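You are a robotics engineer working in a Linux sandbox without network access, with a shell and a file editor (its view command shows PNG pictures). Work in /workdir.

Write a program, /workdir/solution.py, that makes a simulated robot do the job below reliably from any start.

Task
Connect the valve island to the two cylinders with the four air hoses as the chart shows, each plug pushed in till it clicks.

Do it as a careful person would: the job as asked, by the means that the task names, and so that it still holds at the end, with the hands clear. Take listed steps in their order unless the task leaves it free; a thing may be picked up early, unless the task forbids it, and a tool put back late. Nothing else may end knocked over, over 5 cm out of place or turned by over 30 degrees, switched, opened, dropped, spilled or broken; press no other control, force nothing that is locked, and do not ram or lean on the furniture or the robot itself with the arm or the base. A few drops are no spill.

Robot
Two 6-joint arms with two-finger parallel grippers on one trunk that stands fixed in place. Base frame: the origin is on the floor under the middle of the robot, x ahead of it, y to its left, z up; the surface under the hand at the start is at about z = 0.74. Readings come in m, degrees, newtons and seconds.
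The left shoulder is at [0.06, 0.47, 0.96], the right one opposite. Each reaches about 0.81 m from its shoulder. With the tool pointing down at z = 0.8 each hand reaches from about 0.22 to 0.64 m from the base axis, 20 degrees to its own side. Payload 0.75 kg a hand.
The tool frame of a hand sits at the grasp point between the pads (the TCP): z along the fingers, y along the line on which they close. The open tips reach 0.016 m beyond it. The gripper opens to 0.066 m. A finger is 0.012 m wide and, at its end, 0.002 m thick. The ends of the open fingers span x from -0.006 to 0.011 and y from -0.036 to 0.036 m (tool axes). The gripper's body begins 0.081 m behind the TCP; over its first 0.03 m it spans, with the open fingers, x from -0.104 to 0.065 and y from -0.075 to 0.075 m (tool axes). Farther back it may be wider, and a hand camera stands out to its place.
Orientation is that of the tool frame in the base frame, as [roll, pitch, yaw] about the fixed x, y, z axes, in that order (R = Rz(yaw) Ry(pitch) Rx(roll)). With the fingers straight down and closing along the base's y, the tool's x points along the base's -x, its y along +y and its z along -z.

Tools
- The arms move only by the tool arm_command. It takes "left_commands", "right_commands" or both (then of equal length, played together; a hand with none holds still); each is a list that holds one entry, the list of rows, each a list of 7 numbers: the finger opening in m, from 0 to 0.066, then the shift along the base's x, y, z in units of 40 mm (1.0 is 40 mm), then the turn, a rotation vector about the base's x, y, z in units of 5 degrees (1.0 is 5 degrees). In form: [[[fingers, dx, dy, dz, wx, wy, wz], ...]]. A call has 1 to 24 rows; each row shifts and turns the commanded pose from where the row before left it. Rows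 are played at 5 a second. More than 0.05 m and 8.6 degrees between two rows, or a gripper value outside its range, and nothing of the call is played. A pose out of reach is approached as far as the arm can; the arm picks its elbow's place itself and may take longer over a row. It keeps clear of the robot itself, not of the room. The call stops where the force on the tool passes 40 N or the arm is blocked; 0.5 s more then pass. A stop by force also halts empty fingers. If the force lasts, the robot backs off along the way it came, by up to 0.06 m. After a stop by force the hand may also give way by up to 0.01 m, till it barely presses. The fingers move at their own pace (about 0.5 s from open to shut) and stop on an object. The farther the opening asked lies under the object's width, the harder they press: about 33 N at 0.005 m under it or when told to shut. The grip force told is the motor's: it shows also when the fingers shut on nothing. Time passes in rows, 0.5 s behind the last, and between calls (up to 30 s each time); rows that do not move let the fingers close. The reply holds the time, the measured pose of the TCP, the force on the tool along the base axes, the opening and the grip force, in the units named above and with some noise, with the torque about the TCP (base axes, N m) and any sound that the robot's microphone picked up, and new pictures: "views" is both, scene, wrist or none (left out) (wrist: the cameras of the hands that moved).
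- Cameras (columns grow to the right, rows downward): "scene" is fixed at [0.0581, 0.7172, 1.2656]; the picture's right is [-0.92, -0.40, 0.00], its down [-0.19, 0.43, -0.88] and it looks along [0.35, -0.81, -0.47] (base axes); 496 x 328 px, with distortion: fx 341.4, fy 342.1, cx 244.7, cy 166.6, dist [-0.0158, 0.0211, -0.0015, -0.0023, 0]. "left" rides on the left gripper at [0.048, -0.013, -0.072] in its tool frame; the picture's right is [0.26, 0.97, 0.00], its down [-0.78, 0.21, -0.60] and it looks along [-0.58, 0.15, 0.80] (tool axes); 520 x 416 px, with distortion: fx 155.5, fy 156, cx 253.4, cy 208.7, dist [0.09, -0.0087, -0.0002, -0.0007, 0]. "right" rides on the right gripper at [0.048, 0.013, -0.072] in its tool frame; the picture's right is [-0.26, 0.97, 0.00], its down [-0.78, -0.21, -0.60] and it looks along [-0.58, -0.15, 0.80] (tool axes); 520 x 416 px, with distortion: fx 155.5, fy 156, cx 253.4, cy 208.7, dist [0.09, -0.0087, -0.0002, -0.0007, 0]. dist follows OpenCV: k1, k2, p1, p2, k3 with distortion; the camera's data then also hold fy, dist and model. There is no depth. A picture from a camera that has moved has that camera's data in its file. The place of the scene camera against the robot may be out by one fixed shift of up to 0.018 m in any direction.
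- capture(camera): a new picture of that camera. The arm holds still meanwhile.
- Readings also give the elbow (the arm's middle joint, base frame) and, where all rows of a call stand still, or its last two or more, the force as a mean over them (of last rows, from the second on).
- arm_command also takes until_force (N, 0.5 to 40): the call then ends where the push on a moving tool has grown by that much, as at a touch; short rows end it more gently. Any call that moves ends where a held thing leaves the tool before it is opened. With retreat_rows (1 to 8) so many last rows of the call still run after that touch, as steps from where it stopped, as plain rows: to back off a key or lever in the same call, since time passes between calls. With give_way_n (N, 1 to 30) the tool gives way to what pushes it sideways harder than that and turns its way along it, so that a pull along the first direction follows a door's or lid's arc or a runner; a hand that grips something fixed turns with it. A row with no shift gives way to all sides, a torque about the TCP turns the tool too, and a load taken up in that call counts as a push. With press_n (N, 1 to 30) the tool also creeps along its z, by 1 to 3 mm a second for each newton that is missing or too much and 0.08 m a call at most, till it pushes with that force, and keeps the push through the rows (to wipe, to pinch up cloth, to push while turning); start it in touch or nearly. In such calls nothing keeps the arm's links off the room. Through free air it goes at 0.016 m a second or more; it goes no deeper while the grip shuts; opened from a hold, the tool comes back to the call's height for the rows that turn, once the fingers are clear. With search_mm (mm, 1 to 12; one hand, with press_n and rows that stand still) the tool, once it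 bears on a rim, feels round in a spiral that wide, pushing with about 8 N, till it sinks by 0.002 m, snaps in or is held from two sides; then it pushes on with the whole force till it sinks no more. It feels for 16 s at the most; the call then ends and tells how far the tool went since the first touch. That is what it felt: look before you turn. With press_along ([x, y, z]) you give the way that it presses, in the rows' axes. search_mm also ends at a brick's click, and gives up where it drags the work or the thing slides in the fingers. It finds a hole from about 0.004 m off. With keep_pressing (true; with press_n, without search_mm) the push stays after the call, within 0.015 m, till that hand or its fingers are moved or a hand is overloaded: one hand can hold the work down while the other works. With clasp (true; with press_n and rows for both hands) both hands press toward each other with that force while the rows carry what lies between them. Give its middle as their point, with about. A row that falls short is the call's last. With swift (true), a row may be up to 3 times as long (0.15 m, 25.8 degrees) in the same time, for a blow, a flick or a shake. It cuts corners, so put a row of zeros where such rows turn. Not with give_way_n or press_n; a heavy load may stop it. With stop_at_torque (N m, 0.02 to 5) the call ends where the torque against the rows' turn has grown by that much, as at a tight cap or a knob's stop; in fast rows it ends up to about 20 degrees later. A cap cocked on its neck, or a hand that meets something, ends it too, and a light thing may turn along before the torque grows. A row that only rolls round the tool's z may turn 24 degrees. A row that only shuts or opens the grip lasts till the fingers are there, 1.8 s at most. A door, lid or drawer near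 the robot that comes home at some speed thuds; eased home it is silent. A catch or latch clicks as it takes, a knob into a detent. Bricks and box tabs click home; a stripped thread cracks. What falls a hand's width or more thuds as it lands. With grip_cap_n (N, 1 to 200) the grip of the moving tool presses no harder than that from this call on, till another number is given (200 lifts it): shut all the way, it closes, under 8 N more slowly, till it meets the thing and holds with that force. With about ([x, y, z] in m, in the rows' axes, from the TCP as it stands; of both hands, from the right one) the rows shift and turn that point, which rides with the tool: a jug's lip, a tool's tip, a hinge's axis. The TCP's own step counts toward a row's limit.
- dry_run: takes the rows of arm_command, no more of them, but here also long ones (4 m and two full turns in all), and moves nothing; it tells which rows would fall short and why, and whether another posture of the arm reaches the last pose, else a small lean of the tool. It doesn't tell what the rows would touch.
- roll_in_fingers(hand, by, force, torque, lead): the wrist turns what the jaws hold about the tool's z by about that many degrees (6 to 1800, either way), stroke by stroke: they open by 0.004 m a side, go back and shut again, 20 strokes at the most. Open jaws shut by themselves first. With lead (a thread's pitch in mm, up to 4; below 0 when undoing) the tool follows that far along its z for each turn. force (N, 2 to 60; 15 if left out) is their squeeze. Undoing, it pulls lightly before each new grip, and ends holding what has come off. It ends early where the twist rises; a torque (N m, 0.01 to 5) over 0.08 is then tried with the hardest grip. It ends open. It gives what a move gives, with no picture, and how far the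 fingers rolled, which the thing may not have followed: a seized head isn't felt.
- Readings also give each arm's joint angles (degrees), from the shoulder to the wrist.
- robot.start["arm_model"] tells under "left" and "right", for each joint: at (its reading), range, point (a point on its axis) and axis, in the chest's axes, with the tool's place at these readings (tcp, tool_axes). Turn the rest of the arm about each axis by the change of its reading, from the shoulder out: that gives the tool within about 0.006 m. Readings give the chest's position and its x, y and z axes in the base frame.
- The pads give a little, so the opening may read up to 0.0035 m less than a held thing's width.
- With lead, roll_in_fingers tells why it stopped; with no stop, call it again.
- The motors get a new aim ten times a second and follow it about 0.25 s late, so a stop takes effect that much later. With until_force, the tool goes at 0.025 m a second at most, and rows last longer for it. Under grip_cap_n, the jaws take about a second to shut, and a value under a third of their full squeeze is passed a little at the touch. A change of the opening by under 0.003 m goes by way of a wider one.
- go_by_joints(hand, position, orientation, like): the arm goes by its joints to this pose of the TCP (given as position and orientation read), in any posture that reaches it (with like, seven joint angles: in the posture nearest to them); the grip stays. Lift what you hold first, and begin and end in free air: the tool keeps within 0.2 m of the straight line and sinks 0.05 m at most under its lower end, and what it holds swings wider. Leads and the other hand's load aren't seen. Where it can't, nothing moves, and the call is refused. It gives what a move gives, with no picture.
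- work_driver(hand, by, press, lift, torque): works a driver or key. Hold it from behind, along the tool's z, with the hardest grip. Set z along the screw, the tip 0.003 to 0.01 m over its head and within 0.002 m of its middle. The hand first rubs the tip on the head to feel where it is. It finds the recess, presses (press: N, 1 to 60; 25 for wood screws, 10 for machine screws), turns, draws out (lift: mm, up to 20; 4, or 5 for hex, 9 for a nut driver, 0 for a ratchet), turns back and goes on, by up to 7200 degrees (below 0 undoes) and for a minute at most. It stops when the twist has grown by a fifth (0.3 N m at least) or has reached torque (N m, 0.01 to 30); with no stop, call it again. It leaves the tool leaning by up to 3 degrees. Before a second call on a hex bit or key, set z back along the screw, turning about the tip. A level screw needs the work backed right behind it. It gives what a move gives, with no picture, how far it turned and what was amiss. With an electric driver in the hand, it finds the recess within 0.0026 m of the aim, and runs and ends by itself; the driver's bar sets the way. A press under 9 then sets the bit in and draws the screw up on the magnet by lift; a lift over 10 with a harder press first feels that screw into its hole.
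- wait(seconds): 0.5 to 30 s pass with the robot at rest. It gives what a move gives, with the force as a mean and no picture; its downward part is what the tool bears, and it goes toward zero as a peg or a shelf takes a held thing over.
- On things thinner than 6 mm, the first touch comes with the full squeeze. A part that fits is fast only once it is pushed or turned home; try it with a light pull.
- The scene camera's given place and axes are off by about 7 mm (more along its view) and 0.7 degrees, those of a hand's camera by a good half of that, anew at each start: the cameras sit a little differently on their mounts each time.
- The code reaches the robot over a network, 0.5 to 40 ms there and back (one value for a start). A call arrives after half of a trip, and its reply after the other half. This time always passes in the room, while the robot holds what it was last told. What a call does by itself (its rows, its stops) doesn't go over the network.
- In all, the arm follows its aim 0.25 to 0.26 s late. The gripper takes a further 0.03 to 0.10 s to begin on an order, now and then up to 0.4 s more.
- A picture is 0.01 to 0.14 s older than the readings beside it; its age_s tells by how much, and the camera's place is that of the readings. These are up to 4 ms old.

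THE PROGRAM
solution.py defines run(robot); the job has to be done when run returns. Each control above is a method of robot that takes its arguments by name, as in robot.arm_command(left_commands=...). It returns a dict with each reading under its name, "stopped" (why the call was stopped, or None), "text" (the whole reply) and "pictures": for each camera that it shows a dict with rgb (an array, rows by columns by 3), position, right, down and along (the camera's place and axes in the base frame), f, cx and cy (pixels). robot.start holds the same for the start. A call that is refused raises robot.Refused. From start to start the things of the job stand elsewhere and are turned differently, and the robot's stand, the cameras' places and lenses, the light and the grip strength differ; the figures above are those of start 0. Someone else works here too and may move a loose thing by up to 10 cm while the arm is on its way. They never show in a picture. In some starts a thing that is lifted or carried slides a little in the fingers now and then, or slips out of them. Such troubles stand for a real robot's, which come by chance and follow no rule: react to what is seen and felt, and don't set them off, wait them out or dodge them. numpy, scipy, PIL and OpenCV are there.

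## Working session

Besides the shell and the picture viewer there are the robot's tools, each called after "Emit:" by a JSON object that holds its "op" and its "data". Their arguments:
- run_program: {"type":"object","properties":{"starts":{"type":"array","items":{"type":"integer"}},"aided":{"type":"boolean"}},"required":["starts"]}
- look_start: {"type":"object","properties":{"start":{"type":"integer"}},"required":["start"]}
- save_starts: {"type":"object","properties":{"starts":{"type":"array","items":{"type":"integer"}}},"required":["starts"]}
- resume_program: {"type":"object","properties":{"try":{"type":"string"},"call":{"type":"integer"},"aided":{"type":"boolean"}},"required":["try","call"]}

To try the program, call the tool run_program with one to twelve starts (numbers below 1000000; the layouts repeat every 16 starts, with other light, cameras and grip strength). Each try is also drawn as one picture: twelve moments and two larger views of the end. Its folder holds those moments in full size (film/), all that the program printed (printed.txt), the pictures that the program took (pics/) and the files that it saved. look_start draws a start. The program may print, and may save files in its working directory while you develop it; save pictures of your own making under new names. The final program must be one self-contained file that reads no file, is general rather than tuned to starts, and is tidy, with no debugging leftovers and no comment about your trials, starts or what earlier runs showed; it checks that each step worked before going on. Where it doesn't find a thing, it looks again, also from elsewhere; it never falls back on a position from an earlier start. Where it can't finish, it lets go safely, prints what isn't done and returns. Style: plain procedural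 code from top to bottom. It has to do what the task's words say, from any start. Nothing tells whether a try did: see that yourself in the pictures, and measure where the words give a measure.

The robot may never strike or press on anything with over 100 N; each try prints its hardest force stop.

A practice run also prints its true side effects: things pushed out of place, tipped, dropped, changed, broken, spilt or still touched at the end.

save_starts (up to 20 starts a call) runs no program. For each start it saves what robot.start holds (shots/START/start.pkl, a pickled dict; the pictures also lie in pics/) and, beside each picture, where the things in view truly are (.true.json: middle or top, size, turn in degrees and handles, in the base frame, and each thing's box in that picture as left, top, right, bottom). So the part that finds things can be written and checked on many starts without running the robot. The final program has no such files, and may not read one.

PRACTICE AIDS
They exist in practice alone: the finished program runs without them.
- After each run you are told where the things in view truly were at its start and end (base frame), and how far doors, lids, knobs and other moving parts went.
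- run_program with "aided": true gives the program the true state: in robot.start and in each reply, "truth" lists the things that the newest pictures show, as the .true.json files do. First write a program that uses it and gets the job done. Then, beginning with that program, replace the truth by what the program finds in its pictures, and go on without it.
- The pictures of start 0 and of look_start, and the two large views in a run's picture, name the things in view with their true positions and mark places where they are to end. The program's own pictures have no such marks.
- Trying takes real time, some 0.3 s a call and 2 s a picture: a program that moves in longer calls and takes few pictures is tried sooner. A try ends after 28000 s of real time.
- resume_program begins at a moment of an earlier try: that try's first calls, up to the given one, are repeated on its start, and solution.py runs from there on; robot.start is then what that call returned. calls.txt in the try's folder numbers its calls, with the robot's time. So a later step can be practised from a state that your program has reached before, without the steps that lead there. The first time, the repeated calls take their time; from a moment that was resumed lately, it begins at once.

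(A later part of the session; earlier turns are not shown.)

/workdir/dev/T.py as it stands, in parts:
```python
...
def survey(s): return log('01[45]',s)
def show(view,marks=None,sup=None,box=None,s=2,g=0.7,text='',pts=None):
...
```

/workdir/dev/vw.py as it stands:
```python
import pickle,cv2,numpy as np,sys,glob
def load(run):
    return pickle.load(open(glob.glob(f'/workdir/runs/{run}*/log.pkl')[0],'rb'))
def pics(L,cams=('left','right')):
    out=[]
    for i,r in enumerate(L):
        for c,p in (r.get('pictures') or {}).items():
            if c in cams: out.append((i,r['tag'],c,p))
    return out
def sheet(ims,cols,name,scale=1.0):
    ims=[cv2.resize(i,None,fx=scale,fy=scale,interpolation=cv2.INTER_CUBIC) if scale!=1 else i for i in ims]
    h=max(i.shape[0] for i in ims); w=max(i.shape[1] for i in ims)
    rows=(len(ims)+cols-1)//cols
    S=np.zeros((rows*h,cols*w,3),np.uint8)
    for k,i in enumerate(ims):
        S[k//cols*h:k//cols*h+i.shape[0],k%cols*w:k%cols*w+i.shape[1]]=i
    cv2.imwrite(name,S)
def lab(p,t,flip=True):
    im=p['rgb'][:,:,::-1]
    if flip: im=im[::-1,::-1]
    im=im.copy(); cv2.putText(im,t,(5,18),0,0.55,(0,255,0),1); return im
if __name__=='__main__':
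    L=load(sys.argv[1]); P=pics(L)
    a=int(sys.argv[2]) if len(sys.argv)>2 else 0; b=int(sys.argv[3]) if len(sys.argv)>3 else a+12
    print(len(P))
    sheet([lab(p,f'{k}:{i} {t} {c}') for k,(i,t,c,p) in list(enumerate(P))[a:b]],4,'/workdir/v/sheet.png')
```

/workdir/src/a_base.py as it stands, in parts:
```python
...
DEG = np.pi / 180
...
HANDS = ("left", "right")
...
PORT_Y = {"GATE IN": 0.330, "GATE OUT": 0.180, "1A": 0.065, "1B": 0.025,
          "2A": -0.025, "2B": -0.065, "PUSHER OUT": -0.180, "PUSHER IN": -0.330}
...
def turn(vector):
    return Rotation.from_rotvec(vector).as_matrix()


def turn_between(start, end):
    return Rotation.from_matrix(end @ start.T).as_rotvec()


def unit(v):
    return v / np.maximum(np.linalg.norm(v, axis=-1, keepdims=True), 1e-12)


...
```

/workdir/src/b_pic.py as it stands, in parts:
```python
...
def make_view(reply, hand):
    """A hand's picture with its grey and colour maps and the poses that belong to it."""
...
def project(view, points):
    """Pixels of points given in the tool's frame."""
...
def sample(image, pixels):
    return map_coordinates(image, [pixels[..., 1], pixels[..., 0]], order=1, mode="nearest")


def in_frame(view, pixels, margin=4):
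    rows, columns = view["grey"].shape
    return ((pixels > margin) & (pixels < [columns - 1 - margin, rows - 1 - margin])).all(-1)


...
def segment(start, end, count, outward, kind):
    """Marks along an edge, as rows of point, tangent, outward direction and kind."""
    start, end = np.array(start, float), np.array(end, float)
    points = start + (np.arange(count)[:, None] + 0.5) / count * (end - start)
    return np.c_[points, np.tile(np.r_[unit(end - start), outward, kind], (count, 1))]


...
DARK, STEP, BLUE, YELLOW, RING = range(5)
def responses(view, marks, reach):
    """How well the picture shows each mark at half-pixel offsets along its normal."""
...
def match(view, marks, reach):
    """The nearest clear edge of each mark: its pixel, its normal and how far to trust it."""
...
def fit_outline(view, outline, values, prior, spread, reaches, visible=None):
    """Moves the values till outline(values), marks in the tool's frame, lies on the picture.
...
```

View /workdir/v/a.png

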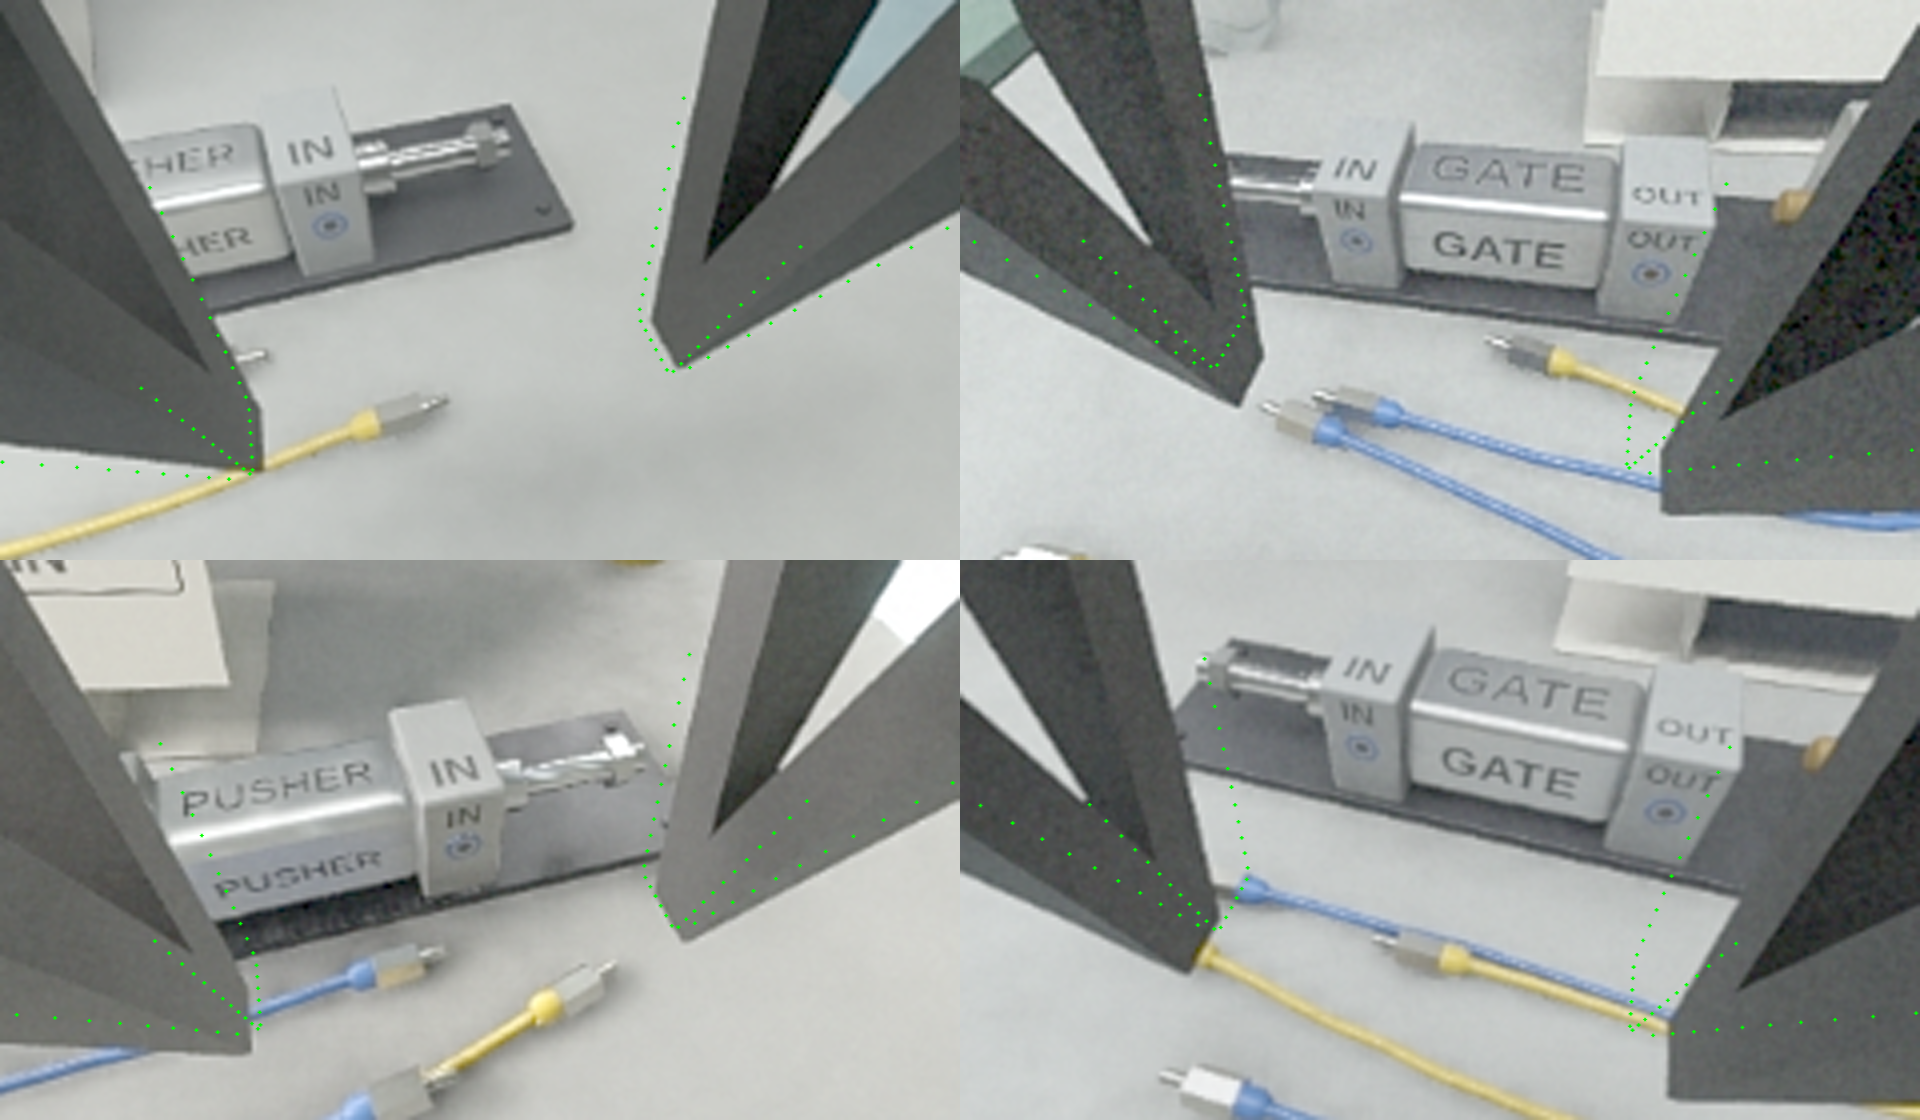

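```bash
cd /workdir; cat >> src/b_pic.py <<'E'

def contrast(view, marks, moved, gap):
    """Mean contrast across the marks for each set of their moved points."""
    _, normal, _, _ = responses(view, marks, 1)
    pixels = project(view, moved)
    inside = sample(view["grey"], pixels - gap * normal)
    outside = sample(view["grey"], pixels + gap * normal)
    return (np.clip((outside - inside) / (outside + inside + 10), -0.3, 0.3)
            * in_frame(view, pixels)).mean(-1)


def lattice(*axes):
    return np.stack(np.meshgrid(*axes, indexing="ij"), -1).reshape(-1, len(axes))

E
cat > dev/t2.py <<'E'
exec(open('/workdir/dev/T.py').read())
from scipy.optimize import least_squares
def fing(g,opening):
    a,b,t1,t2,t3,th=g; out=[]
    for k in (1,-1):
        y=k*opening/2; L=0.028
        out+=[segment((a,y,.016),(b,y,.016),8,Z,DARK)[1:-1],segment((a,y,.016),(a-L*t1,y,.016-L),16,-X,DARK)[1:],segment((b,y+k*th,.016),(b+L*t2,y+k*(th+L*t3),.016-L),16,X+k*Y*.3,DARK)[1:]]
    return np.vstack(out)
g=np.array([-.0057,.0057,.19,.19,.5,.002]); V=[];E=[]
for s in range(16):
    L=survey(s)
    for h in HANDS:
        es=[];vs=[]
        for i in (0,1,2,3,4):
            v=make_view(L[i],h); m=fing(g,v['opening'])
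            sh=lattice(*[np.arange(-16,17,2)*MM]*3)
            c=contrast(v,m,m[:,:3]-sh[:,None],2); e=sh[c.argmax()]
            def ol(x): mm=m.copy(); mm[:,:3]-=x; return mm
            e,sup=fit_outline(v,ol,e,np.zeros(3),np.full(3,.006),(4,2,1.5)); es.append(e); vs.append((v,e,np.nanmean(sup)))
        es=np.array(es); med=np.median(es,0); print(s,h,med*1000,np.abs(es-med).max(1)*1000,np.array([x[2] for x in vs]))
        V.append(vs[4] if vs[4][2]>vs[3][2] else vs[3]); E.append(med)
E=np.array(E); print(E.mean(0)*1000,E.std(0)*1000)
for it in range(3):
    F=[]
    for (v,_,_),e in zip(V,E):
        m=fing(g,v['opening']); m[:,:3]-=e; F.append(match(v,m,2))
    def res(x):
        gg=x[:6]; o=[]; m=fing(gg,.066)[:,:3]
        for (v,_,_),e,(f,n,t) in zip(V,x[6:].reshape(-1,3),F): o.append(((project(v,m-e)-f)*n).sum(1)*t/.3); o.append(e/.005)
        o.append([(gg[3]-.19)/.02,(gg[5]-.002)/.0005]); return np.concatenate(o)
    r=least_squares(res,np.r_[g,E.ravel()],loss='cauchy',x_scale='jac'); g=r.x[:6]; E=r.x[6:].reshape(-1,3); print(np.round(g,4).tolist(),np.median(np.abs(r.fun))*.3,E.mean(0)*1000)
ims=[]
for k in (6,14,25,24):
    v=V[k][0]; m=fing(g,.066); m[:,:3]-=E[k]; ims.append(show(v,m,box=(150,160,390,280),s=3,g=.45))
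sheet(ims,2,'/workdir/v/a.png')
E
python3 dev/t2.py
```

```text
0 left [-4.32  3.42 10.49] [2.28 0.43 0.18 0.02 1.98] [0.57 0.7  0.66 0.64 0.71]
0 right [-3.54  1.5  -1.98] [0.98 0.49 0.09 0.04 1.58] [0.63 0.7  0.66 0.6  0.66]
1 left [-9.51 -1.57  2.17] [0.25 8.95 1.13 0.27 2.02] [0.54 0.63 0.6  0.53 0.62]
1 right [-1.97 -0.55  0.34] [0.37 2.99 0.59 0.   1.64] [0.6  0.62 0.58 0.69 0.66]
2 left [-3.36  2.37  2.5 ] [0.2  0.24 0.54 1.12 0.56] [0.72 0.71 0.46 0.44 0.67]
2 right [-6.5   0.52  6.76] [2.03 0.2  0.12 0.19 0.29] [0.67 0.6  0.74 0.74 0.74]
3 left [-12.11   3.53  10.05] [0.13 0.28 2.66 0.17 0.31] [0.65 0.65 0.53 0.58 0.63]
3 right [ 7.46  0.78 -0.85] [ 0.18 18.27  0.24  0.18  0.04] [0.68 0.66 0.69 0.74 0.72]
4 left [-1.07  2.77  0.65] [0.13 0.58 0.11 0.2  2.49] [0.73 0.69 0.75 0.64 0.69]
4 right [-1.   -1.47  3.01] [0.32 0.34 2.78 0.24 0.01] [0.75 0.75 0.65 0.73 0.72]
5 left [ 5.16 -0.41  2.24] [0.13 0.05 0.28 0.41 0.41] [0.64 0.65 0.57 0.58 0.73]
5 right [-0.08  6.64  0.47] [ 1.56 14.93  0.23  0.32  0.09] [0.57 0.43 0.67 0.69 0.72]
6 left [-0.62 -0.66  0.03] [0.11 0.16 7.71 0.21 0.51] [0.74 0.74 0.54 0.68 0.68]
6 right [ 2.51 -2.73  6.81] [0.3  0.46 0.08 0.41 4.36] [0.69 0.71 0.67 0.68 0.56]
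7 left [-5.44  5.6   0.99] [ 2.13  0.17 10.94  5.24  0.53] [0.54 0.67 0.58 0.46 0.63]
7 right [-0.37  0.94  3.61] [1.85 8.66 0.2  0.56 2.66] [0.64 0.47 0.73 0.72 0.66]
8 left [-1.06  1.48  4.78] [0.49 0.21 0.24 0.06 0.29] [0.69 0.64 0.68 0.56 0.7 ]
8 right [-1.59 -3.86  2.7 ] [1.14 8.71 0.26 0.17 0.02] [0.7  0.54 0.7  0.7  0.71]
9 left [-8.63 -0.23  3.81] [0.27 0.15 0.27 0.03 8.63] [0.74 0.61 0.46 0.5  0.54]
9 right [ 4.16  2.47 -3.21] [ 0.54 18.65  0.39  0.4   0.22] [0.7  0.72 0.68 0.73 0.72]
10 left [-6.39  2.05  3.52] [ 0.17 11.48  6.82  0.61  0.02] [0.64 0.57 0.38 0.39 0.65]
10 right [-2.23  1.75  5.82] [0.64 0.27 0.19 0.13 0.09] [0.67 0.59 0.7  0.73 0.72]
11 left [-1.11  1.57  7.82] [0.14 0.33 0.36 0.25 0.41] [0.74 0.62 0.75 0.75 0.72]
11 right [-5.77 -0.44  6.86] [ 0.3   0.71  0.15 15.72  0.05] [0.54 0.56 0.5  0.43 0.58]
12 left [-2.45 -1.39  0.3 ] [2.44 0.15 0.27 0.25 6.32] [0.63 0.68 0.69 0.69 0.56]
12 right [-4.32 -1.86  3.89] [1.5  0.   0.27 1.85 0.1 ] [0.65 0.64 0.61 0.7  0.62]
13 left [-6.36 -1.52  6.46] [0.74 1.07 1.67 0.5  0.59] [0.66 0.53 0.63 0.72 0.69]
13 right [-7.29  3.92  0.74] [ 0.19  0.05 16.93  0.89  0.6 ] [0.72 0.59 0.47 0.45 0.69]
14 left [ 2.37  3.3  -1.24] [0.22 0.21 0.51 0.14 0.24] [0.69 0.78 0.7  0.7  0.73]
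14 right [-6.11  1.83  8.59] [0.22 0.13 0.79 0.29 0.33] [0.63 0.67 0.55 0.53 0.68]
15 left [-6.39 -2.09  5.49] [0.34 1.69 0.41 0.63 1.45] [0.69 0.57 0.65 0.63 0.65]
15 right [-2.13 -1.82  8.12] [0.16 0.13 0.19 0.2  0.25] [0.69 0.71 0.56 0.75 0.68]
[-2.82  0.81  3.49] [4.24 2.42 3.52]
[-0.0019, 0.0085, 0.2019, 0.2034, 0.4288, 0.0006] 0.10846334771393079 [0.18 0.77 1.27]
[-0.0019, 0.0082, 0.2028, 0.2062, 0.4245, 0.0007] 0.1330996733600977 [0.16 0.78 0.62]
[-0.0019, 0.0081, 0.2027, 0.2065, 0.4239, 0.0008] 0.13478959791938214 [0.15 0.78 0.56]
```

View /workdir/v/a.png

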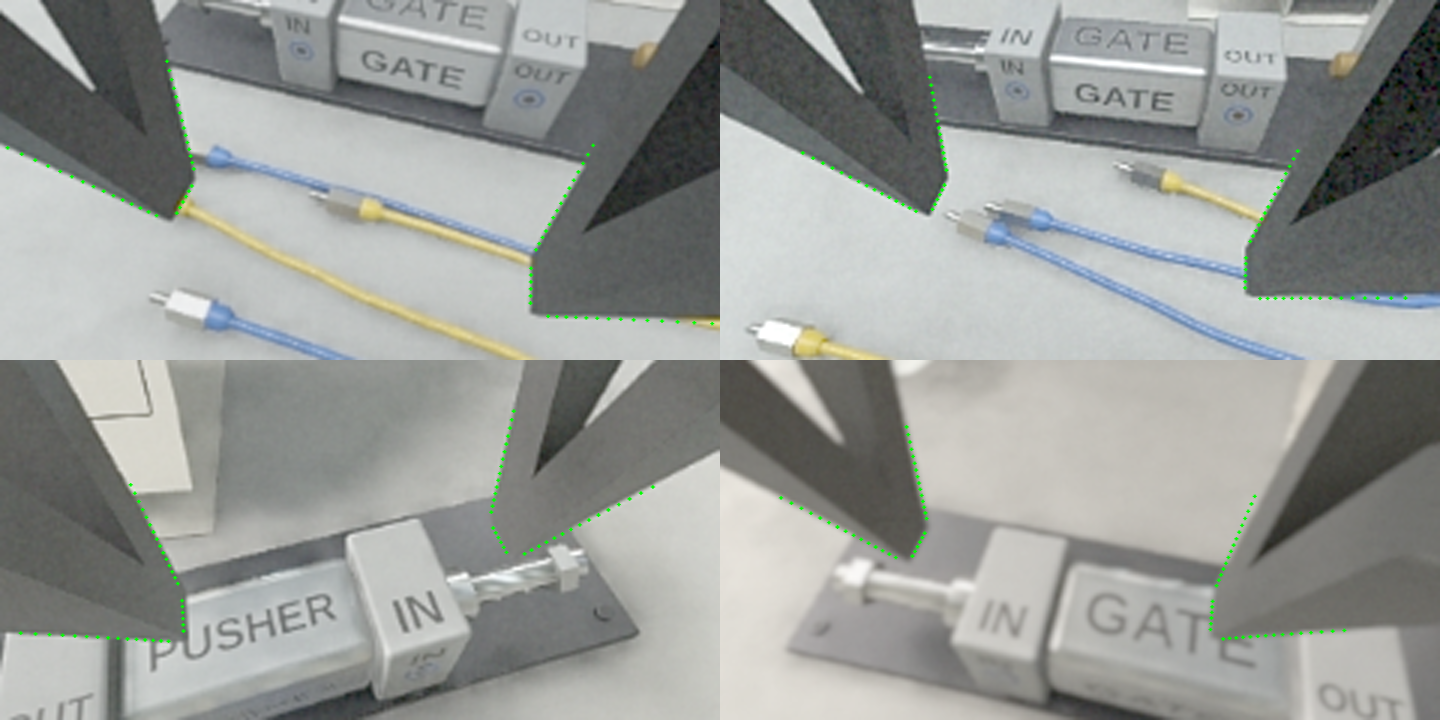

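```bash
cd /workdir; cat > src/c_see.py <<'E'

# ---------------------------------------------------------------- the fingers

FINGER_X = 0.0025       # middle of a finger along the tool's x
FINGER_END = 0.016      # its end along the tool's z


def finger_marks(opening):
    marks, run = [], 0.028
    for side in (1, -1):
        front = np.array([FINGER_X - 0.005, side * opening / 2, FINGER_END])
        rear = front + 0.010 * X
        outer = rear + side * 0.0008 * Y
        marks += [segment(front, rear, 8, Z, DARK)[1:-1],
                  segment(front, front + run * np.array([-0.204, 0, -1]), 16, -X, DARK)[1:],
                  segment(outer, outer + run * np.array([0.204, side * 0.424, -1]), 16,
                          X + 0.3 * side * Y, DARK)[1:]]
    return np.vstack(marks)


def shifted(marks, shift):
    return np.c_[marks[:, :3] + shift, marks[:, 3:]]


def locate_camera(views):
    """Where the camera truly sits on its hand, from the open fingers in several pictures."""
    view = dict(views[0], grey=np.mean([v["grey"] for v in views], axis=0))
    marks = finger_marks(view["opening"])
    shifts = lattice(*[np.arange(-20, 21, 2) * MM] * 3)
    shift = shifts[contrast(view, marks, marks[:, :3] - shifts[:, None], 2).argmax()]
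    shift, support = fit_outline(view, lambda s: shifted(marks, -s), shift, np.zeros(3),
                                 np.full(3, 6 * MM), (4, 2, 1.5))
    return view["eye"] + shift, np.nanmean(support)


def clear_of_fingers(view, points):
    """Whether the camera sees these points (tool frame) past the fingers."""
    lines = unit(points - view["eye"])
    clear = np.ones(lines.shape[:-1], bool)
    for way in np.arange(0.030, 0.125, 0.003):
        x, y, z = np.moveaxis(view["eye"] + way * lines, -1, 0)
        up = FINGER_END + 0.002 - z
        out = np.abs(y) - view["opening"] / 2
        clear &= ~((up > 0) & (np.abs(x - FINGER_X) < 0.006 + 0.204 * up)
                   & (out > -0.001) & (out < 0.002 + 0.43 * up + 2.5 * np.maximum(up - 0.040, 0)))
    return clear


# ---------------------------------------------------------------- the rig

RIG = dict(front=-0.004, back=0.110, end=0.468, plate=0.010, valve=0.093, vtop=0.082, block=0.019, btop=0.080, ring=0.0069)


def ring_marks(name, count):
    angle = np.arange(count) * 2 * np.pi / count
    outward = np.c_[np.zeros(count), np.cos(angle), np.sin(angle)]
    centre = [0, PORT_Y[name], PORT_Z]
    return np.c_[centre + RIG["ring"] * outward, np.cross(X, outward), outward, np.full(count, RING)]


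def rig_marks():
    g = RIG
    marks = [segment((g["front"], -g["end"], 0), (g["front"], g["end"], 0), 120, -X - Z, DARK)]
    marks += [ring_marks(name, 16) for name in PORT_Y]
    blocks = [(0.0, g["valve"], g["vtop"])] + [(y, g["block"], g["btop"]) for y in PORT_Y.values() if abs(y) > 0.1]
    for y, half, top in blocks:
        count = int(half / 0.005)
        marks += [segment((0, y - half, g["plate"]), (0, y + half, g["plate"]), count, Z, DARK),
                  segment((0, y - half, top), (0, y + half, top), count, Z, STEP)]
        marks += [segment((0, y + k * half, g["plate"]), (0, y + k * half, top), 6, k * Y, STEP) for k in (1, -1)]
    for k in (1, -1):
        marks += [segment((g["front"], k * g["end"], g["plate"]), (g["back"], k * g["end"], g["plate"]), 8, k * Y, DARK),
                  segment((g["back"], k * 0.41, g["plate"]), (g["back"], k * g["end"], g["plate"]), 4, X + Z, DARK)]
    return np.vstack(marks)


RIG_MARKS = rig_marks()
EDGE_MARKS = RIG_MARKS[:120]


def seen_from(marks, place, axes):
    """Marks of the rig's frame in the frame of a tool that stands at place with these axes."""
    return np.c_[(marks[:, :3] - place) @ axes, marks[:, 3:6] @ axes, marks[:, 6:9] @ axes, marks[:, 9]]


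def refine_in_rig(view, start, prior, spread, reaches, marks=None):
    """The tool's place and axes in the rig's frame, and the support of each mark."""
    marks = RIG_MARKS if marks is None else marks
    values = np.r_[start[0], turn_between(prior[1], start[1])]
    values, support = fit_outline(
        view, lambda v: seen_from(marks, v[:3], turn(v[3:]) @ prior[1]), values,
        np.r_[prior[0], 0, 0, 0], np.array(spread), reaches,
        lambda m: clear_of_fingers(view, m[:, :3]))
    return (values[:3], turn(values[3:]) @ prior[1]), support


def search_rig(view, prior, slack):
    """Finds the plate's front edge, then the rings above it; slack is how far off the prior may be."""
    place, axes = prior
    marks = seen_from(EDGE_MARKS, place, axes)
    trials = lattice(np.arange(-1, 1.001, 0.02) * (0.7 * slack + 0.15 * np.hypot(place[0], place[2])),
                     np.arange(-15, 15.1, 1.0) * DEG)
    turns = Rotation.from_rotvec(trials[:, 1:] * Z).as_matrix() @ axes
    moved = (EDGE_MARKS[::2, :3] - place - trials[:, :1, None] * X) @ turns
    _, normal, _, _ = responses(view, marks[::2], 1)
    pixels = project(view, moved)
    inside, outside = (sample(view["grey"], pixels + k * normal) for k in (-2, 2))
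    far = np.minimum(outside, sample(view["grey"], pixels + 7 * normal))
    seen = in_frame(view, pixels) & clear_of_fingers(view, moved)
    best = (np.clip((far - inside) / (far + inside + 10), -0.1, 0.45) * seen).sum(1).argmax()
    start = (place + trials[best, 0] * X, turns[best])
    start, _ = refine_in_rig(view, start, start, [0.01, 1e-4, 1e-4, 1e-3, 1e-3, 0.05], (4, 2), EDGE_MARKS)

    # Each lean of the hand puts that edge elsewhere on the table; the rings tell which is right.
    eye = view["eye"]
    ends = unit(seen_from(segment((RIG["front"], start[0][1] - 0.1, 0), (RIG["front"], start[0][1] + 0.1, 0), 2, Z, DARK), *start)[:, :3] - eye)
    blue = cv2.GaussianBlur(view["blue"], (0, 0), 1.5)
    rings = np.array([ring_marks(name, 6)[:, :3] for name in PORT_Y])
    centres = rings.mean(1, keepdims=True)
    spots = np.concatenate([rings, centres + 2.2 * (rings - centres)], axis=1)
    slides = np.arange(-slack, slack, 0.002)
    found = []
    for lean in lattice(np.arange(-9, 9.1, 1.5) * DEG, np.arange(-9, 9.1, 1.5) * DEG, [0]):
        tool = turn(lean) @ start[1]
        lines, origin = ends @ tool.T, tool @ eye + place[2] * Z
        near, far = origin - lines * (origin[2] / lines[:, 2:])
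        square = turn(np.arctan2(far[0] - near[0], far[1] - near[1]) * Z)
        at = np.array([RIG["front"] - (square @ near)[0], place[1], place[2]])
        moved = (spots - at - slides[:, None, None, None] * Y) @ (square @ tool)
        pixels = project(view, moved)
        colour = sample(blue, pixels)
        score = np.clip(np.minimum(colour[..., :6].mean(-1), 2 * colour[..., :6].min(-1) - colour[..., 6:].min(-1))
                        - colour[..., 6:].mean(-1), 0, 0.05)
        score = (np.sqrt(score) * in_frame(view, pixels[..., 0, :])).sum(1)
        found.append((score.max(), at + slides[score.argmax()] * Y, square @ tool))
    found.sort(key=lambda f: -f[0])
    spread = [slack / 2 + 0.002] * 2 + [0.003] + [0.07] * 3
    fits = [refine_in_rig(view, f[1:], prior, spread, (5, 3, 2, 1.5)) for f in found[:4]]
    return max(fits, key=lambda f: np.nansum(f[1]))

E
cat > dev/t3.py <<'E'
exec(open('/workdir/dev/T.py').read())
import time
ims=[];OUT={}
for s in range(16):
    L=survey(s)
    for h in HANDS:
        V=[make_view(L[i],h) for i in range(5)]
        eye,sup=locate_camera(V); o=''
        for v in V: v['eye']=eye
        for i in (1,2):
            v=V[i]; t=time.time()
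            (p,R),su=search_rig(v,(v['tcp']-[.50,0,TABLE],v['tool']),0.16)
            rings=np.nan_to_num(su[120:248]).reshape(8,16).mean(1)
            o+=f' | {np.round((v["tcp"]-p)*1000).astype(int)} {np.round(turn_between(v["tool"],R)/DEG,1)} e{np.nanmean(su[:120]):.2f} r{(rings>.4).sum()}'
            OUT[s,h,i]=(v,p,R,su)
        print(s,h[0],round(sup,2),o,round(time.time()-t,1))
pickle.dump(OUT,open('/tmp/rig.pkl','wb'))
for k in ((7,'left',1),(7,'right',2),(12,'left',1),(12,'right',1)):
    v,p,R,su=OUT[k]; ims.append(show(v,seen_from(RIG_MARKS,p,R),su,box=(0,150,520,350)))
sheet(ims,2,'/workdir/v/a.png')
E
python3 dev/t3.py
```

```text
0 l 0.9  | [459  -7 739] [1.8 3.4 1.5] e1.00 r6 | [468 138 740] [-0.3  1.1  0.3] e0.74 r2 0.3
0 r 0.87  | [464 -11 734] [-0.8 -0.6  2.7] e1.00 r6 | [465  -8 736] [-1.  -0.6  3.4] e1.00 r4 0.3
1 l 0.83  | [466 -10 740] [-1.4  6.4  5.9] e1.00 r5 | [472 133 742] [-4.9  3.1  4.7] e0.74 r2 0.3
1 r 0.9  | [463 -14 733] [-1.5 -2.1  3.4] e1.00 r6 | [465 -10 736] [-1.9 -1.9  4.1] e1.00 r4 0.3
2 l 0.78  | [514  56 732] [-0.2 -1.1 -1.7] e0.99 r7 | [515  59 733] [ 0.7 -0.6 -1.6] e0.99 r5 0.3
2 r 0.84  | [518  49 737] [ 2.9  3.7 -2.3] e1.00 r5 | [520  50 738] [ 3.6  1.8 -2.5] e1.00 r3 0.4
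3 l 0.87  | [511  45 738] [-1.   2.2  2.5] e1.00 r4 | [514  46 738] [-1.3  1.6  2.7] e1.00 r3 0.3
3 r 0.89  | [511  48 735] [-0.1  1.3 -1.2] e1.00 r6 | [513  51 738] [ 0.   1.3 -0.7] e1.00 r3 0.3
4 l 0.91  | [468   6 737] [-1.4  2.3 -0.6] e1.00 r6 | [470   4 738] [-1.8  0.8 -0.9] e1.00 r4 0.3
4 r 0.88  | [455   3 736] [ 0.1  1.3 -4.7] e1.00 r6 | [ 464 -141  739] [ 1.9  0.2 -2.9] e0.74 r2 0.3
5 l 0.86  | [513  53 733] [-0.3  0.5 -0.8] e0.99 r2 | [515  57 734] [ 0.5  0.9 -0.4] e0.98 r4 0.3
5 r 0.86  | [510  43 735] [-2.2 -1.4  1.7] e0.99 r6 | [511  46 737] [-2.4 -0.5  2.5] e0.99 r4 0.3
6 l 0.84  | [466   5 734] [ 0.9  1.4 -3.2] e0.99 r6 | [469   3 736] [ 0.7  0.5 -3.4] e0.99 r4 0.3
6 r 0.86  | [462  -5 733] [0.  1.9 0.9] e0.99 r6 | [466  -3 737] [0.3 0.8 1.4] e1.00 r3 0.3
7 l 0.89  | [514  61 734] [ 1.2 -1.9 -4. ] e0.99 r6 | [515  61 735] [ 1.9 -1.  -4.5] e0.99 r4 0.3
7 r 0.83  | [508  55 735] [ 0.7  2.6 -3.8] e1.00 r6 | [511 -86 740] [ 2.8  2.  -1.7] e0.74 r2 0.3
8 l 0.89  | [458  41 738] [-1.8  4.2  6.5] e1.00 r5 | [465  39 741] [-2.9  2.8  6.4] e1.00 r3 0.3
8 r 0.83  | [469  44 732] [ 2.9  3.8 -0.2] e1.00 r6 | [472 -97 737] [5.  0.7 1.4] e0.75 r2 0.3
9 l 0.78  | [518  52 738] [-3.1  1.5 -0.1] e0.93 r1 | [519  59 734] [-2.3  0.9  1.1] e0.90 r5 0.3
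9 r 0.89  | [514  44 734] [-0.3  1.1  1. ] e0.99 r6 | [515  45 736] [-0.3  0.8  1.5] e1.00 r4 0.3
10 l 0.91  | [520  48 739] [-2.1  4.   1.7] e1.00 r3 | [521  51 737] [-2.5  2.3  2.9] e1.00 r5 0.3
10 r 0.83  | [519  40 736] [-0.7 -0.8  2.7] e0.99 r6 | [516  43 734] [-0.8  0.2  3.2] e1.00 r4 0.3
11 l 0.91  | [515 -49 735] [-2.   2.9  3.5] e1.00 r6 | [517 -52 738] [-2.4  1.7  3.3] e1.00 r2 0.3
11 r 0.82  | [513 -48 737] [ 0.8  1.2 -1.1] e1.00 r4 | [515 -50 738] [ 0.8  0.8 -1.3] e1.00 r3 0.3
12 l 0.82  | [462  -5 738] [ 1.2  1.1 -0.8] e0.99 r2 | [461  -3 738] [ 1.1  2.3 -1. ] e0.99 r3 0.3
12 r 0.8  | [462  -3 737] [-0.   1.9 -1.9] e1.00 r6 | [464   0 738] [ 0.6  1.5 -1.5] e1.00 r3 0.3
13 l 0.88  | [517 -43 734] [ 0.7  1.2 -4.5] e0.99 r4 | [518 -44 735] [ 0.8  0.7 -4.5] e0.99 r3 0.3
13 r 0.85  | [512 -40 739] [ 1.7  4.2 -3.7] e1.00 r3 | [515 -46 738] [ 1.7  3.  -4.9] e1.00 r3 0.3
14 l 0.86  | [466 -83 731] [ 0.3 -3.  -4.2] e0.99 r6 | [479 142 739] [ -7.5  -6.8 -12.8] e0.68 r1 0.3
14 r 0.82  | [ 458 -101  735] [-1.6  1.5  1.7] e1.00 r7 | [ 461 -100  737] [-1.7  1.4  1.9] e1.00 r5 0.3
15 l 0.88  | [473   5 737] [-6.2  4.1  8. ] e1.00 r5 | [473   2 740] [-7.5  1.4  7.7] e0.99 r3 0.3
15 r 0.89  | [453  -2 733] [-2.6  0.2 -0.3] e1.00 r6 | [459   1 737] [-2.6  0.2  0.4] e0.99 r3 0.3
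```

View /workdir/v/a.png

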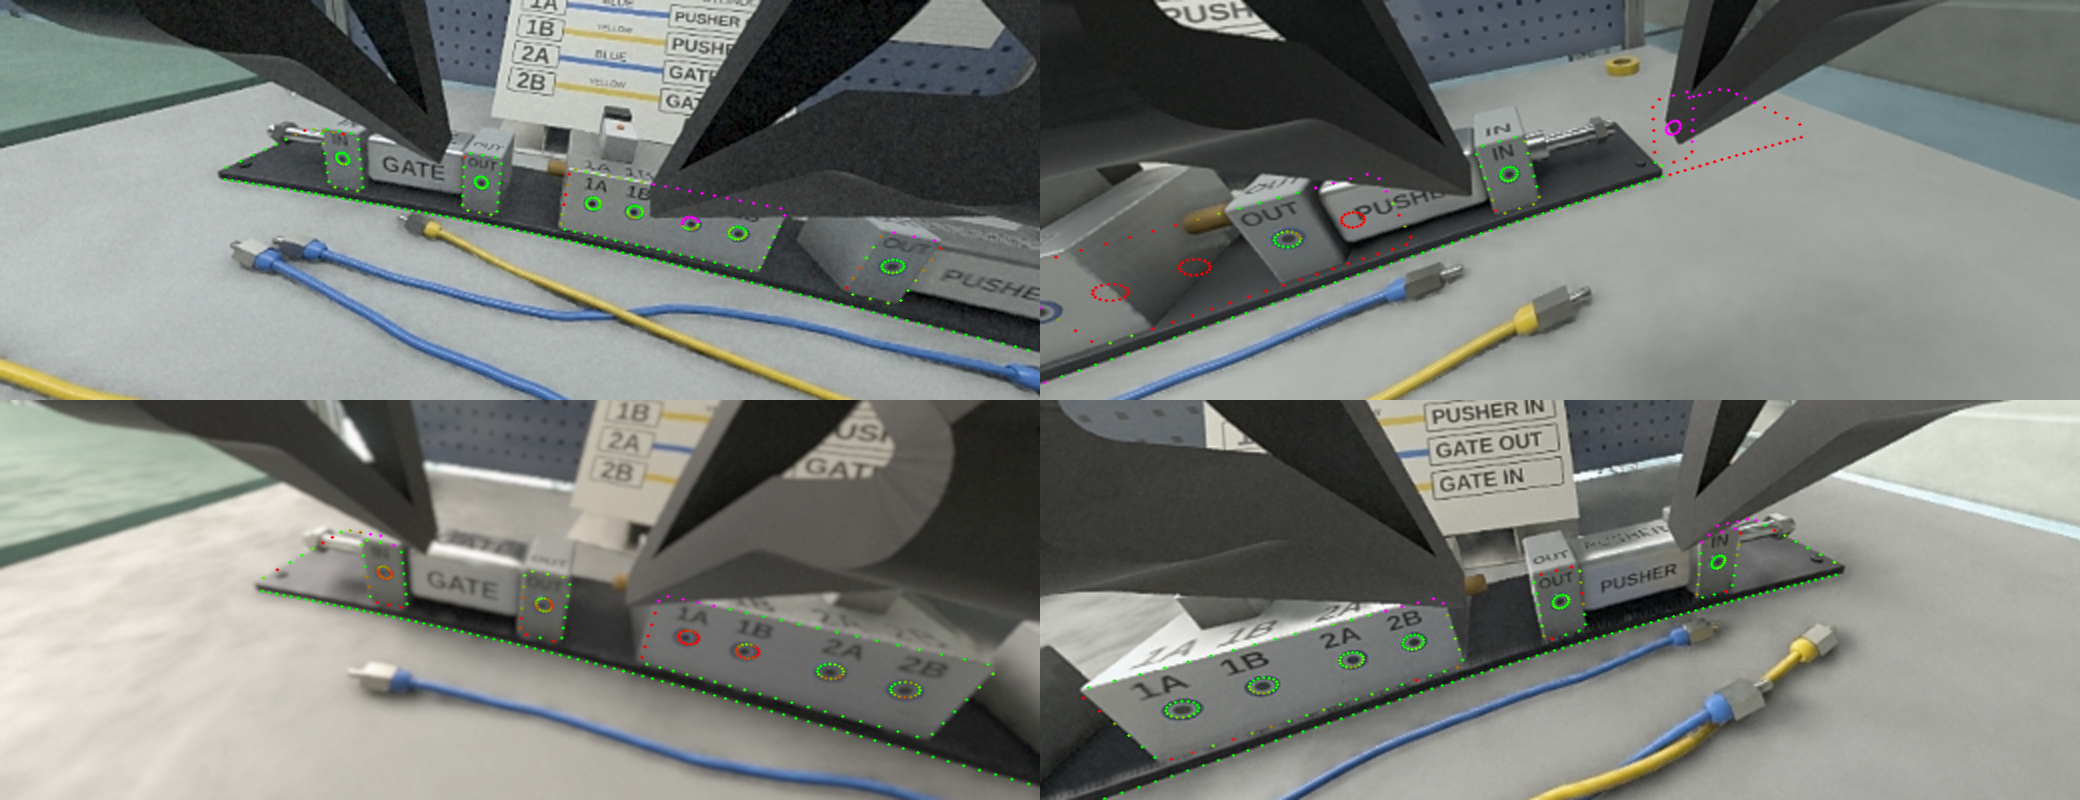

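```bash
cd /workdir; cat > dev/t4.py <<'E'
exec(open('/workdir/dev/T.py').read())
OUT=pickle.load(open('/tmp/rig.pkl','rb'))
S=[]
for s in range(16):
    L=survey(s)
    for h in HANDS:
        v1,p,R,su=OUT[s,h,1]; org=v1['tcp']-p; org[2]=TABLE; E=R@v1['tool'].T
        for i in range(1,5):
            v=make_view(L[i],h); v['eye']=v1['eye']
            (p2,R2),su=search_rig(v,(v['tcp']-org,v['tool']),0.03)
            S.append(dict(s=s,h=h,i=i,v=v,p=p2,R=R2,su=su,cam=(s,h)))
pickle.dump(S,open('/tmp/S.pkl','wb'))
E
python3 dev/t4.py; cat > dev/t5.py <<'E'
exec(open('/workdir/dev/T.py').read())
S=pickle.load(open('/tmp/S.pkl','rb'))
S=[x for x in S if np.nanmean(x['su'][:120])>.9 and np.nansum(x['su'][120:248])>12]; print(len(S))
names=['front','back','end','plate','valve','vtop','block','btop','ring','pz','y1','y2','y3']
G=np.array([RIG[k] for k in names[:9]]+[PORT_Z,.025,.065,.18])
def setg(G):
    global PORT_Z
    for k,x in zip(names[:9],G): RIG[k]=x
    PORT_Z=G[9]
    for k,x in zip(PORT_Y,[.33,G[12],G[11],G[10],-G[10],-G[11],-G[12],-.33]): PORT_Y[k]=x
    return rig_marks_fixed()
src=open('/workdir/src/c_see.py').read(); a=src.index('def rig_marks'); b=src.index('RIG_MARKS =')
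exec(src[a:b].replace('def rig_marks','def rig_marks_fixed').replace('count = int(half / 0.005)','count = 18 if half>.05 else 3'))
cams=sorted({x['cam'] for x in S}); C={c:np.zeros(4) for c in cams}; CS=np.array([.03,.02,3,3])*float(sys.argv[1])
def lensv(x,c):
    l=dict(x['v']['lens']); l['f']*=1+c[0]; l['fy']*=1+c[0]; d=list(l['dist']); d[0]+=c[1]; l['dist']=d; l['cx']+=c[2]; l['cy']+=c[3]; return dict(x['v'],lens=l)
for it,reach in enumerate((3,3,2,2,1.5,1.5,1.5)):
    M=setg(G); MG=[setg(G+1e-4*e) for e in np.eye(len(G))]; setg(G)
    n=len(G)+4*len(cams); H=np.zeros((n,n)); bb=np.zeros(n); back=[]; allr=[]
    for x in S:
        c=C[x['cam']]; v=lensv(x,c); m=seen_from(M,x['p'],x['R']); f,nn,t=match(v,m,reach); t=t*clear_of_fingers(v,m[:,:3])
        r=lambda v,M,p,R: ((project(v,(M[:,:3]-p)@R)-f)*nn).sum(1)
        r0=r(v,M,x['p'],x['R']); w=t/(1+(r0/(.35*reach))**2)**2/.5**2; allr.append(np.where(t>.5,r0,np.nan))
        Jp=np.array([r(v,M,x['p']+1e-5*e,x['R'])-r0 for e in np.eye(3)]+[r(v,M,x['p'],turn(1e-5*e)@x['R'])-r0 for e in np.eye(3)]).T/1e-5
        Jg=np.array([(r(v,mg,x['p'],x['R'])-r0)/1e-4 for mg in MG]+[(r(lensv(x,c+1e-4*e),M,x['p'],x['R'])-r0)/1e-4 for e in np.eye(4)]).T
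        k=len(G)+4*cams.index(x['cam']); idx=np.r_[np.arange(len(G)),k+np.arange(4)]
        A=Jp.T@(w[:,None]*Jp)+np.diag([1/.02**2]*3+[1/.1**2]*3); B=Jp.T@(w[:,None]*Jg); Ai=np.linalg.inv(A); gp=Jp.T@(w*r0)
        H[np.ix_(idx,idx)]+=Jg.T@(w[:,None]*Jg)-B.T@Ai@B; bb[idx]+=Jg.T@(w*r0)-B.T@Ai@gp; back.append((Ai,B,gp,idx))
    P=np.r_[np.full(len(G),1/.01**2),np.tile(1/CS**2,len(cams))]; bb[len(G):]+=P[len(G):]*np.concatenate([C[c] for c in cams])
    d=-np.linalg.solve(H+np.diag(P),bb); G=G+d[:len(G)]
    for i,c in enumerate(cams): C[c]+=d[len(G)+4*i:][:4]
    for x,(Ai,B,gp,idx) in zip(S,back):
        e=-Ai@(gp+B@d[idx]); x['p']=x['p']+e[:3]; x['R']=turn(e[3:])@x['R']
    allr=np.abs(np.array(allr)); print(reach,np.nanmedian(allr[:,:120]).round(3),np.nanmedian(allr[:,120:248]).round(3),np.nanmedian(allr[:,248:]).round(3))
print(dict(zip(names,np.round(G*1000,1).tolist())))
A=np.array([C[c] for c in cams])*[100,100,1,1]; print('lens mean',A.mean(0),'std',A.std(0)); print(A[:8])
Z_=np.array([[x['i'],(x['v']['tcp']-x['p'])[2]] for x in S]); print([ (i,np.round(Z_[Z_[:,0]==i,1].mean()*1000,1),np.round(Z_[Z_[:,0]==i,1].std()*1000,1)) for i in range(1,5)])
E
python3 dev/t5.py 0.001;python3 dev/t5.py 1
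```

```text
101
3 0.048 0.337 0.34
3 0.05 0.201 0.273
2 0.051 0.193 0.243
2 0.049 0.189 0.232
1.5 0.049 0.181 0.209
1.5 0.047 0.171 0.199
1.5 0.047 0.165 0.192
{'front': -3.8, 'back': 107.3, 'end': 467.9, 'plate': 10.4, 'valve': 95.0, 'vtop': 80.0, 'block': 19.6, 'btop': 79.4, 'ring': 7.1, 'pz': 46.7, 'y1': 26.0, 'y2': 65.9, 'y3': 180.1}
lens mean [-0.  0.  0. -0.] std [0. 0. 0. 0.]
[[-0.  0.  0. -0.]
 [ 0.  0. -0.  0.]
 [-0.  0.  0. -0.]
 [ 0. -0. -0.  0.]
 [-0. -0.  0. -0.]
 [ 0.  0.  0.  0.]
 [-0. -0.  0.  0.]
 [ 0.  0.  0.  0.]]
[(1, np.float64(739.3), np.float64(3.3)), (2, np.float64(740.1), np.float64(2.3)), (3, np.float64(739.7), np.float64(1.3)), (4, np.float64(739.4), np.float64(1.1))]
101
3 0.048 0.337 0.34
3 0.054 0.202 0.271
2 0.053 0.193 0.234
2 0.051 0.188 0.223
1.5 0.05 0.18 0.2
1.5 0.048 0.171 0.19
1.5 0.047 0.165 0.184
{'front': -3.8, 'back': 107.0, 'end': 467.9, 'plate': 10.5, 'valve': 95.0, 'vtop': 80.2, 'block': 19.6, 'btop': 79.6, 'ring': 7.1, 'pz': 46.9, 'y1': 26.0, 'y2': 65.9, 'y3': 180.1}
lens mean [-0.69 -0.    0.28 -0.65] std [1.4  0.19 0.74 0.74]
[[-0.8  -0.06  0.17 -0.05]
 [ 0.5   0.17 -0.76 -0.53]
 [-0.08 -0.03  0.18 -0.1 ]
 [ 0.48  0.05 -0.07 -0.07]
 [-3.76 -0.3   0.45 -0.65]
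 [ 1.14  0.33  0.39 -0.86]
 [-1.98 -0.08  0.79 -0.44]
 [ 0.95  0.15  0.69  0.58]]
[(1, np.float64(740.2), np.float64(3.8)), (2, np.float64(741.0), np.float64(2.7)), (3, np.float64(741.2), np.float64(2.8)), (4, np.float64(741.9), np.float64(3.2))]
```

```bash
cd /workdir; python3 - <<'E'
import re
s=open('src/c_see.py').read()
s=s.replace("RIG = dict(front=-0.004, back=0.110, end=0.468, plate=0.010, valve=0.093, vtop=0.082, block=0.019, btop=0.080, ring=0.0069)","RIG = dict(front=-0.0038, back=0.107, end=0.468, plate=0.0104, valve=0.095, vtop=0.080, block=0.0197, btop=0.080, ring=0.0071, rx=-0.001)")
s=s.replace("centre = [0, PORT_Y[name], PORT_Z]","centre = [RIG['rx'], PORT_Y[name], PORT_Z]")
open('src/c_see.py','w').write(s)
s=open('src/a_base.py').read().replace('0.065','0.066').replace('0.025','0.026'); open('src/a_base.py','w').write(s)
s=open('dev/t4.py').read()
s=s.replace("pickle.dump(S","""L=log('003',0)
for i,r in enumerate(L):
    for h in HANDS:
        if h in (r.get('pictures') or {}) and h+'_position' in r and i>=6:
            v=make_view(r,h); v['eye']=OUT[0,h,1][0]['eye']
            (p2,R2),su=search_rig(v,(v['tcp']-[.465,0,.74],v['tool']),0.02)
            print(i,h,(v['tcp']-p2)*1000,turn_between(v['tool'],R2)/DEG,np.nanmean(su[:120]).round(2),np.nan_to_num(su[120:248]).reshape(8,16).mean(1))
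            S+=[dict(s=0,h=h,i=5,v=v,p=p2,R=R2,su=su,cam=(0,h))]*3
pickle.dump(S""")
open('dev/t4.py','w').write(s)
s=open('dev/t5.py').read()
s=s.replace("'pz','y1','y2','y3']","'pz','y1','y2','y3','rx']").replace(".065,.18])",".065,.18,-.001])").replace("    PORT_Z=G[9]","    PORT_Z=G[9]; RIG['rx']=G[13]").replace("S=[x for x in S if","S=[dict(x) for x in S if")
open('dev/t5.py','w').write(s)
E
python3 dev/t4.py; python3 dev/t5.py 0.001 | grep -v '^ *\['
```

```text
6 left [467.41  -3.96 740.93] [0.09 1.58 0.49] 1.0 [0.98 0.85 0.   0.   0.   0.   0.   0.  ]
6 right [466.61  -4.07 739.28] [-1.46 -1.99  2.9 ] 0.99 [0.   0.   0.   0.   0.   0.83 0.35 0.83]
7 left [466.13  -6.87 741.42] [0.54 1.48 0.99] 1.0 [0.57 0.48 0.   0.   0.   0.   0.   0.  ]
7 right [468.89  -7.31 738.44] [-1.13 -2.12  3.37] 1.0 [0.   0.   0.   0.   0.   0.   0.68 0.79]
8 left [465.38  -7.11 742.2 ] [0.96 1.26 1.  ] 1.0 [0.85 0.85 0.52 0.   0.   0.   0.   0.  ]
8 right [468.6   -8.24 738.73] [-1.13 -1.97  3.03] 1.0 [0.   0.   0.   0.   0.64 0.55 0.86 0.79]
10 left [463.56  -7.43 742.62] [1.62 1.18 1.41] 1.0 [0.   0.23 0.77 0.69 0.56 0.   0.   0.  ]
11 left [461.8   -7.65 743.59] [0.81 1.25 0.64] 1.0 [0.   0.   0.   0.66 0.76 0.71 0.   0.  ]
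12 left [461.77  -6.93 743.58] [0.81 1.26 0.66] 1.0 [0.   0.   0.   0.65 0.46 0.64 0.   0.  ]
14 right [471.41  -9.13 738.48] [-0.96 -2.47  2.98] 1.0 [0.   0.   0.7  0.75 0.45 0.83 0.27 0.  ]
15 right [472.54  -9.21 739.23] [-0.56 -2.53  2.99] 1.0 [0.   0.67 0.82 0.81 0.45 0.   0.   0.  ]
17 left [466.64   1.1  737.72] [0.36 2.67 1.11] 0.99 [0.66 0.   0.   0.   0.   0.   0.   0.  ]
17 right [462.54   0.11 739.85] [-1.89 -1.51  1.85] 1.0 [0. 0. 0. 0. 0. 0. 0. 0.]
18 left [468.75   0.   740.26] [-0.68  1.58  0.61] 1.0 [0. 0. 0. 0. 0. 0. 0. 0.]
18 right [465.   0. 740.] [0. 0. 0.] 0.0 [0. 0. 0. 0. 0. 0. 0. 0.]
142
3 0.048 0.349 0.198
3 0.05 0.184 0.175
2 0.051 0.172 0.173
2 0.049 0.17 0.168
1.5 0.048 0.167 0.162
1.5 0.046 0.165 0.158
1.5 0.046 0.164 0.157
{'front': -4.0, 'back': 107.8, 'end': 468.7, 'plate': 10.3, 'valve': 94.7, 'vtop': 80.2, 'block': 19.7, 'btop': 79.4, 'ring': 7.3, 'pz': 47.8, 'y1': 25.9, 'y2': 65.8, 'y3': 179.7, 'rx': -1.5}
lens mean [-0.  0.  0. -0.] std [0. 0. 0. 0.]
```

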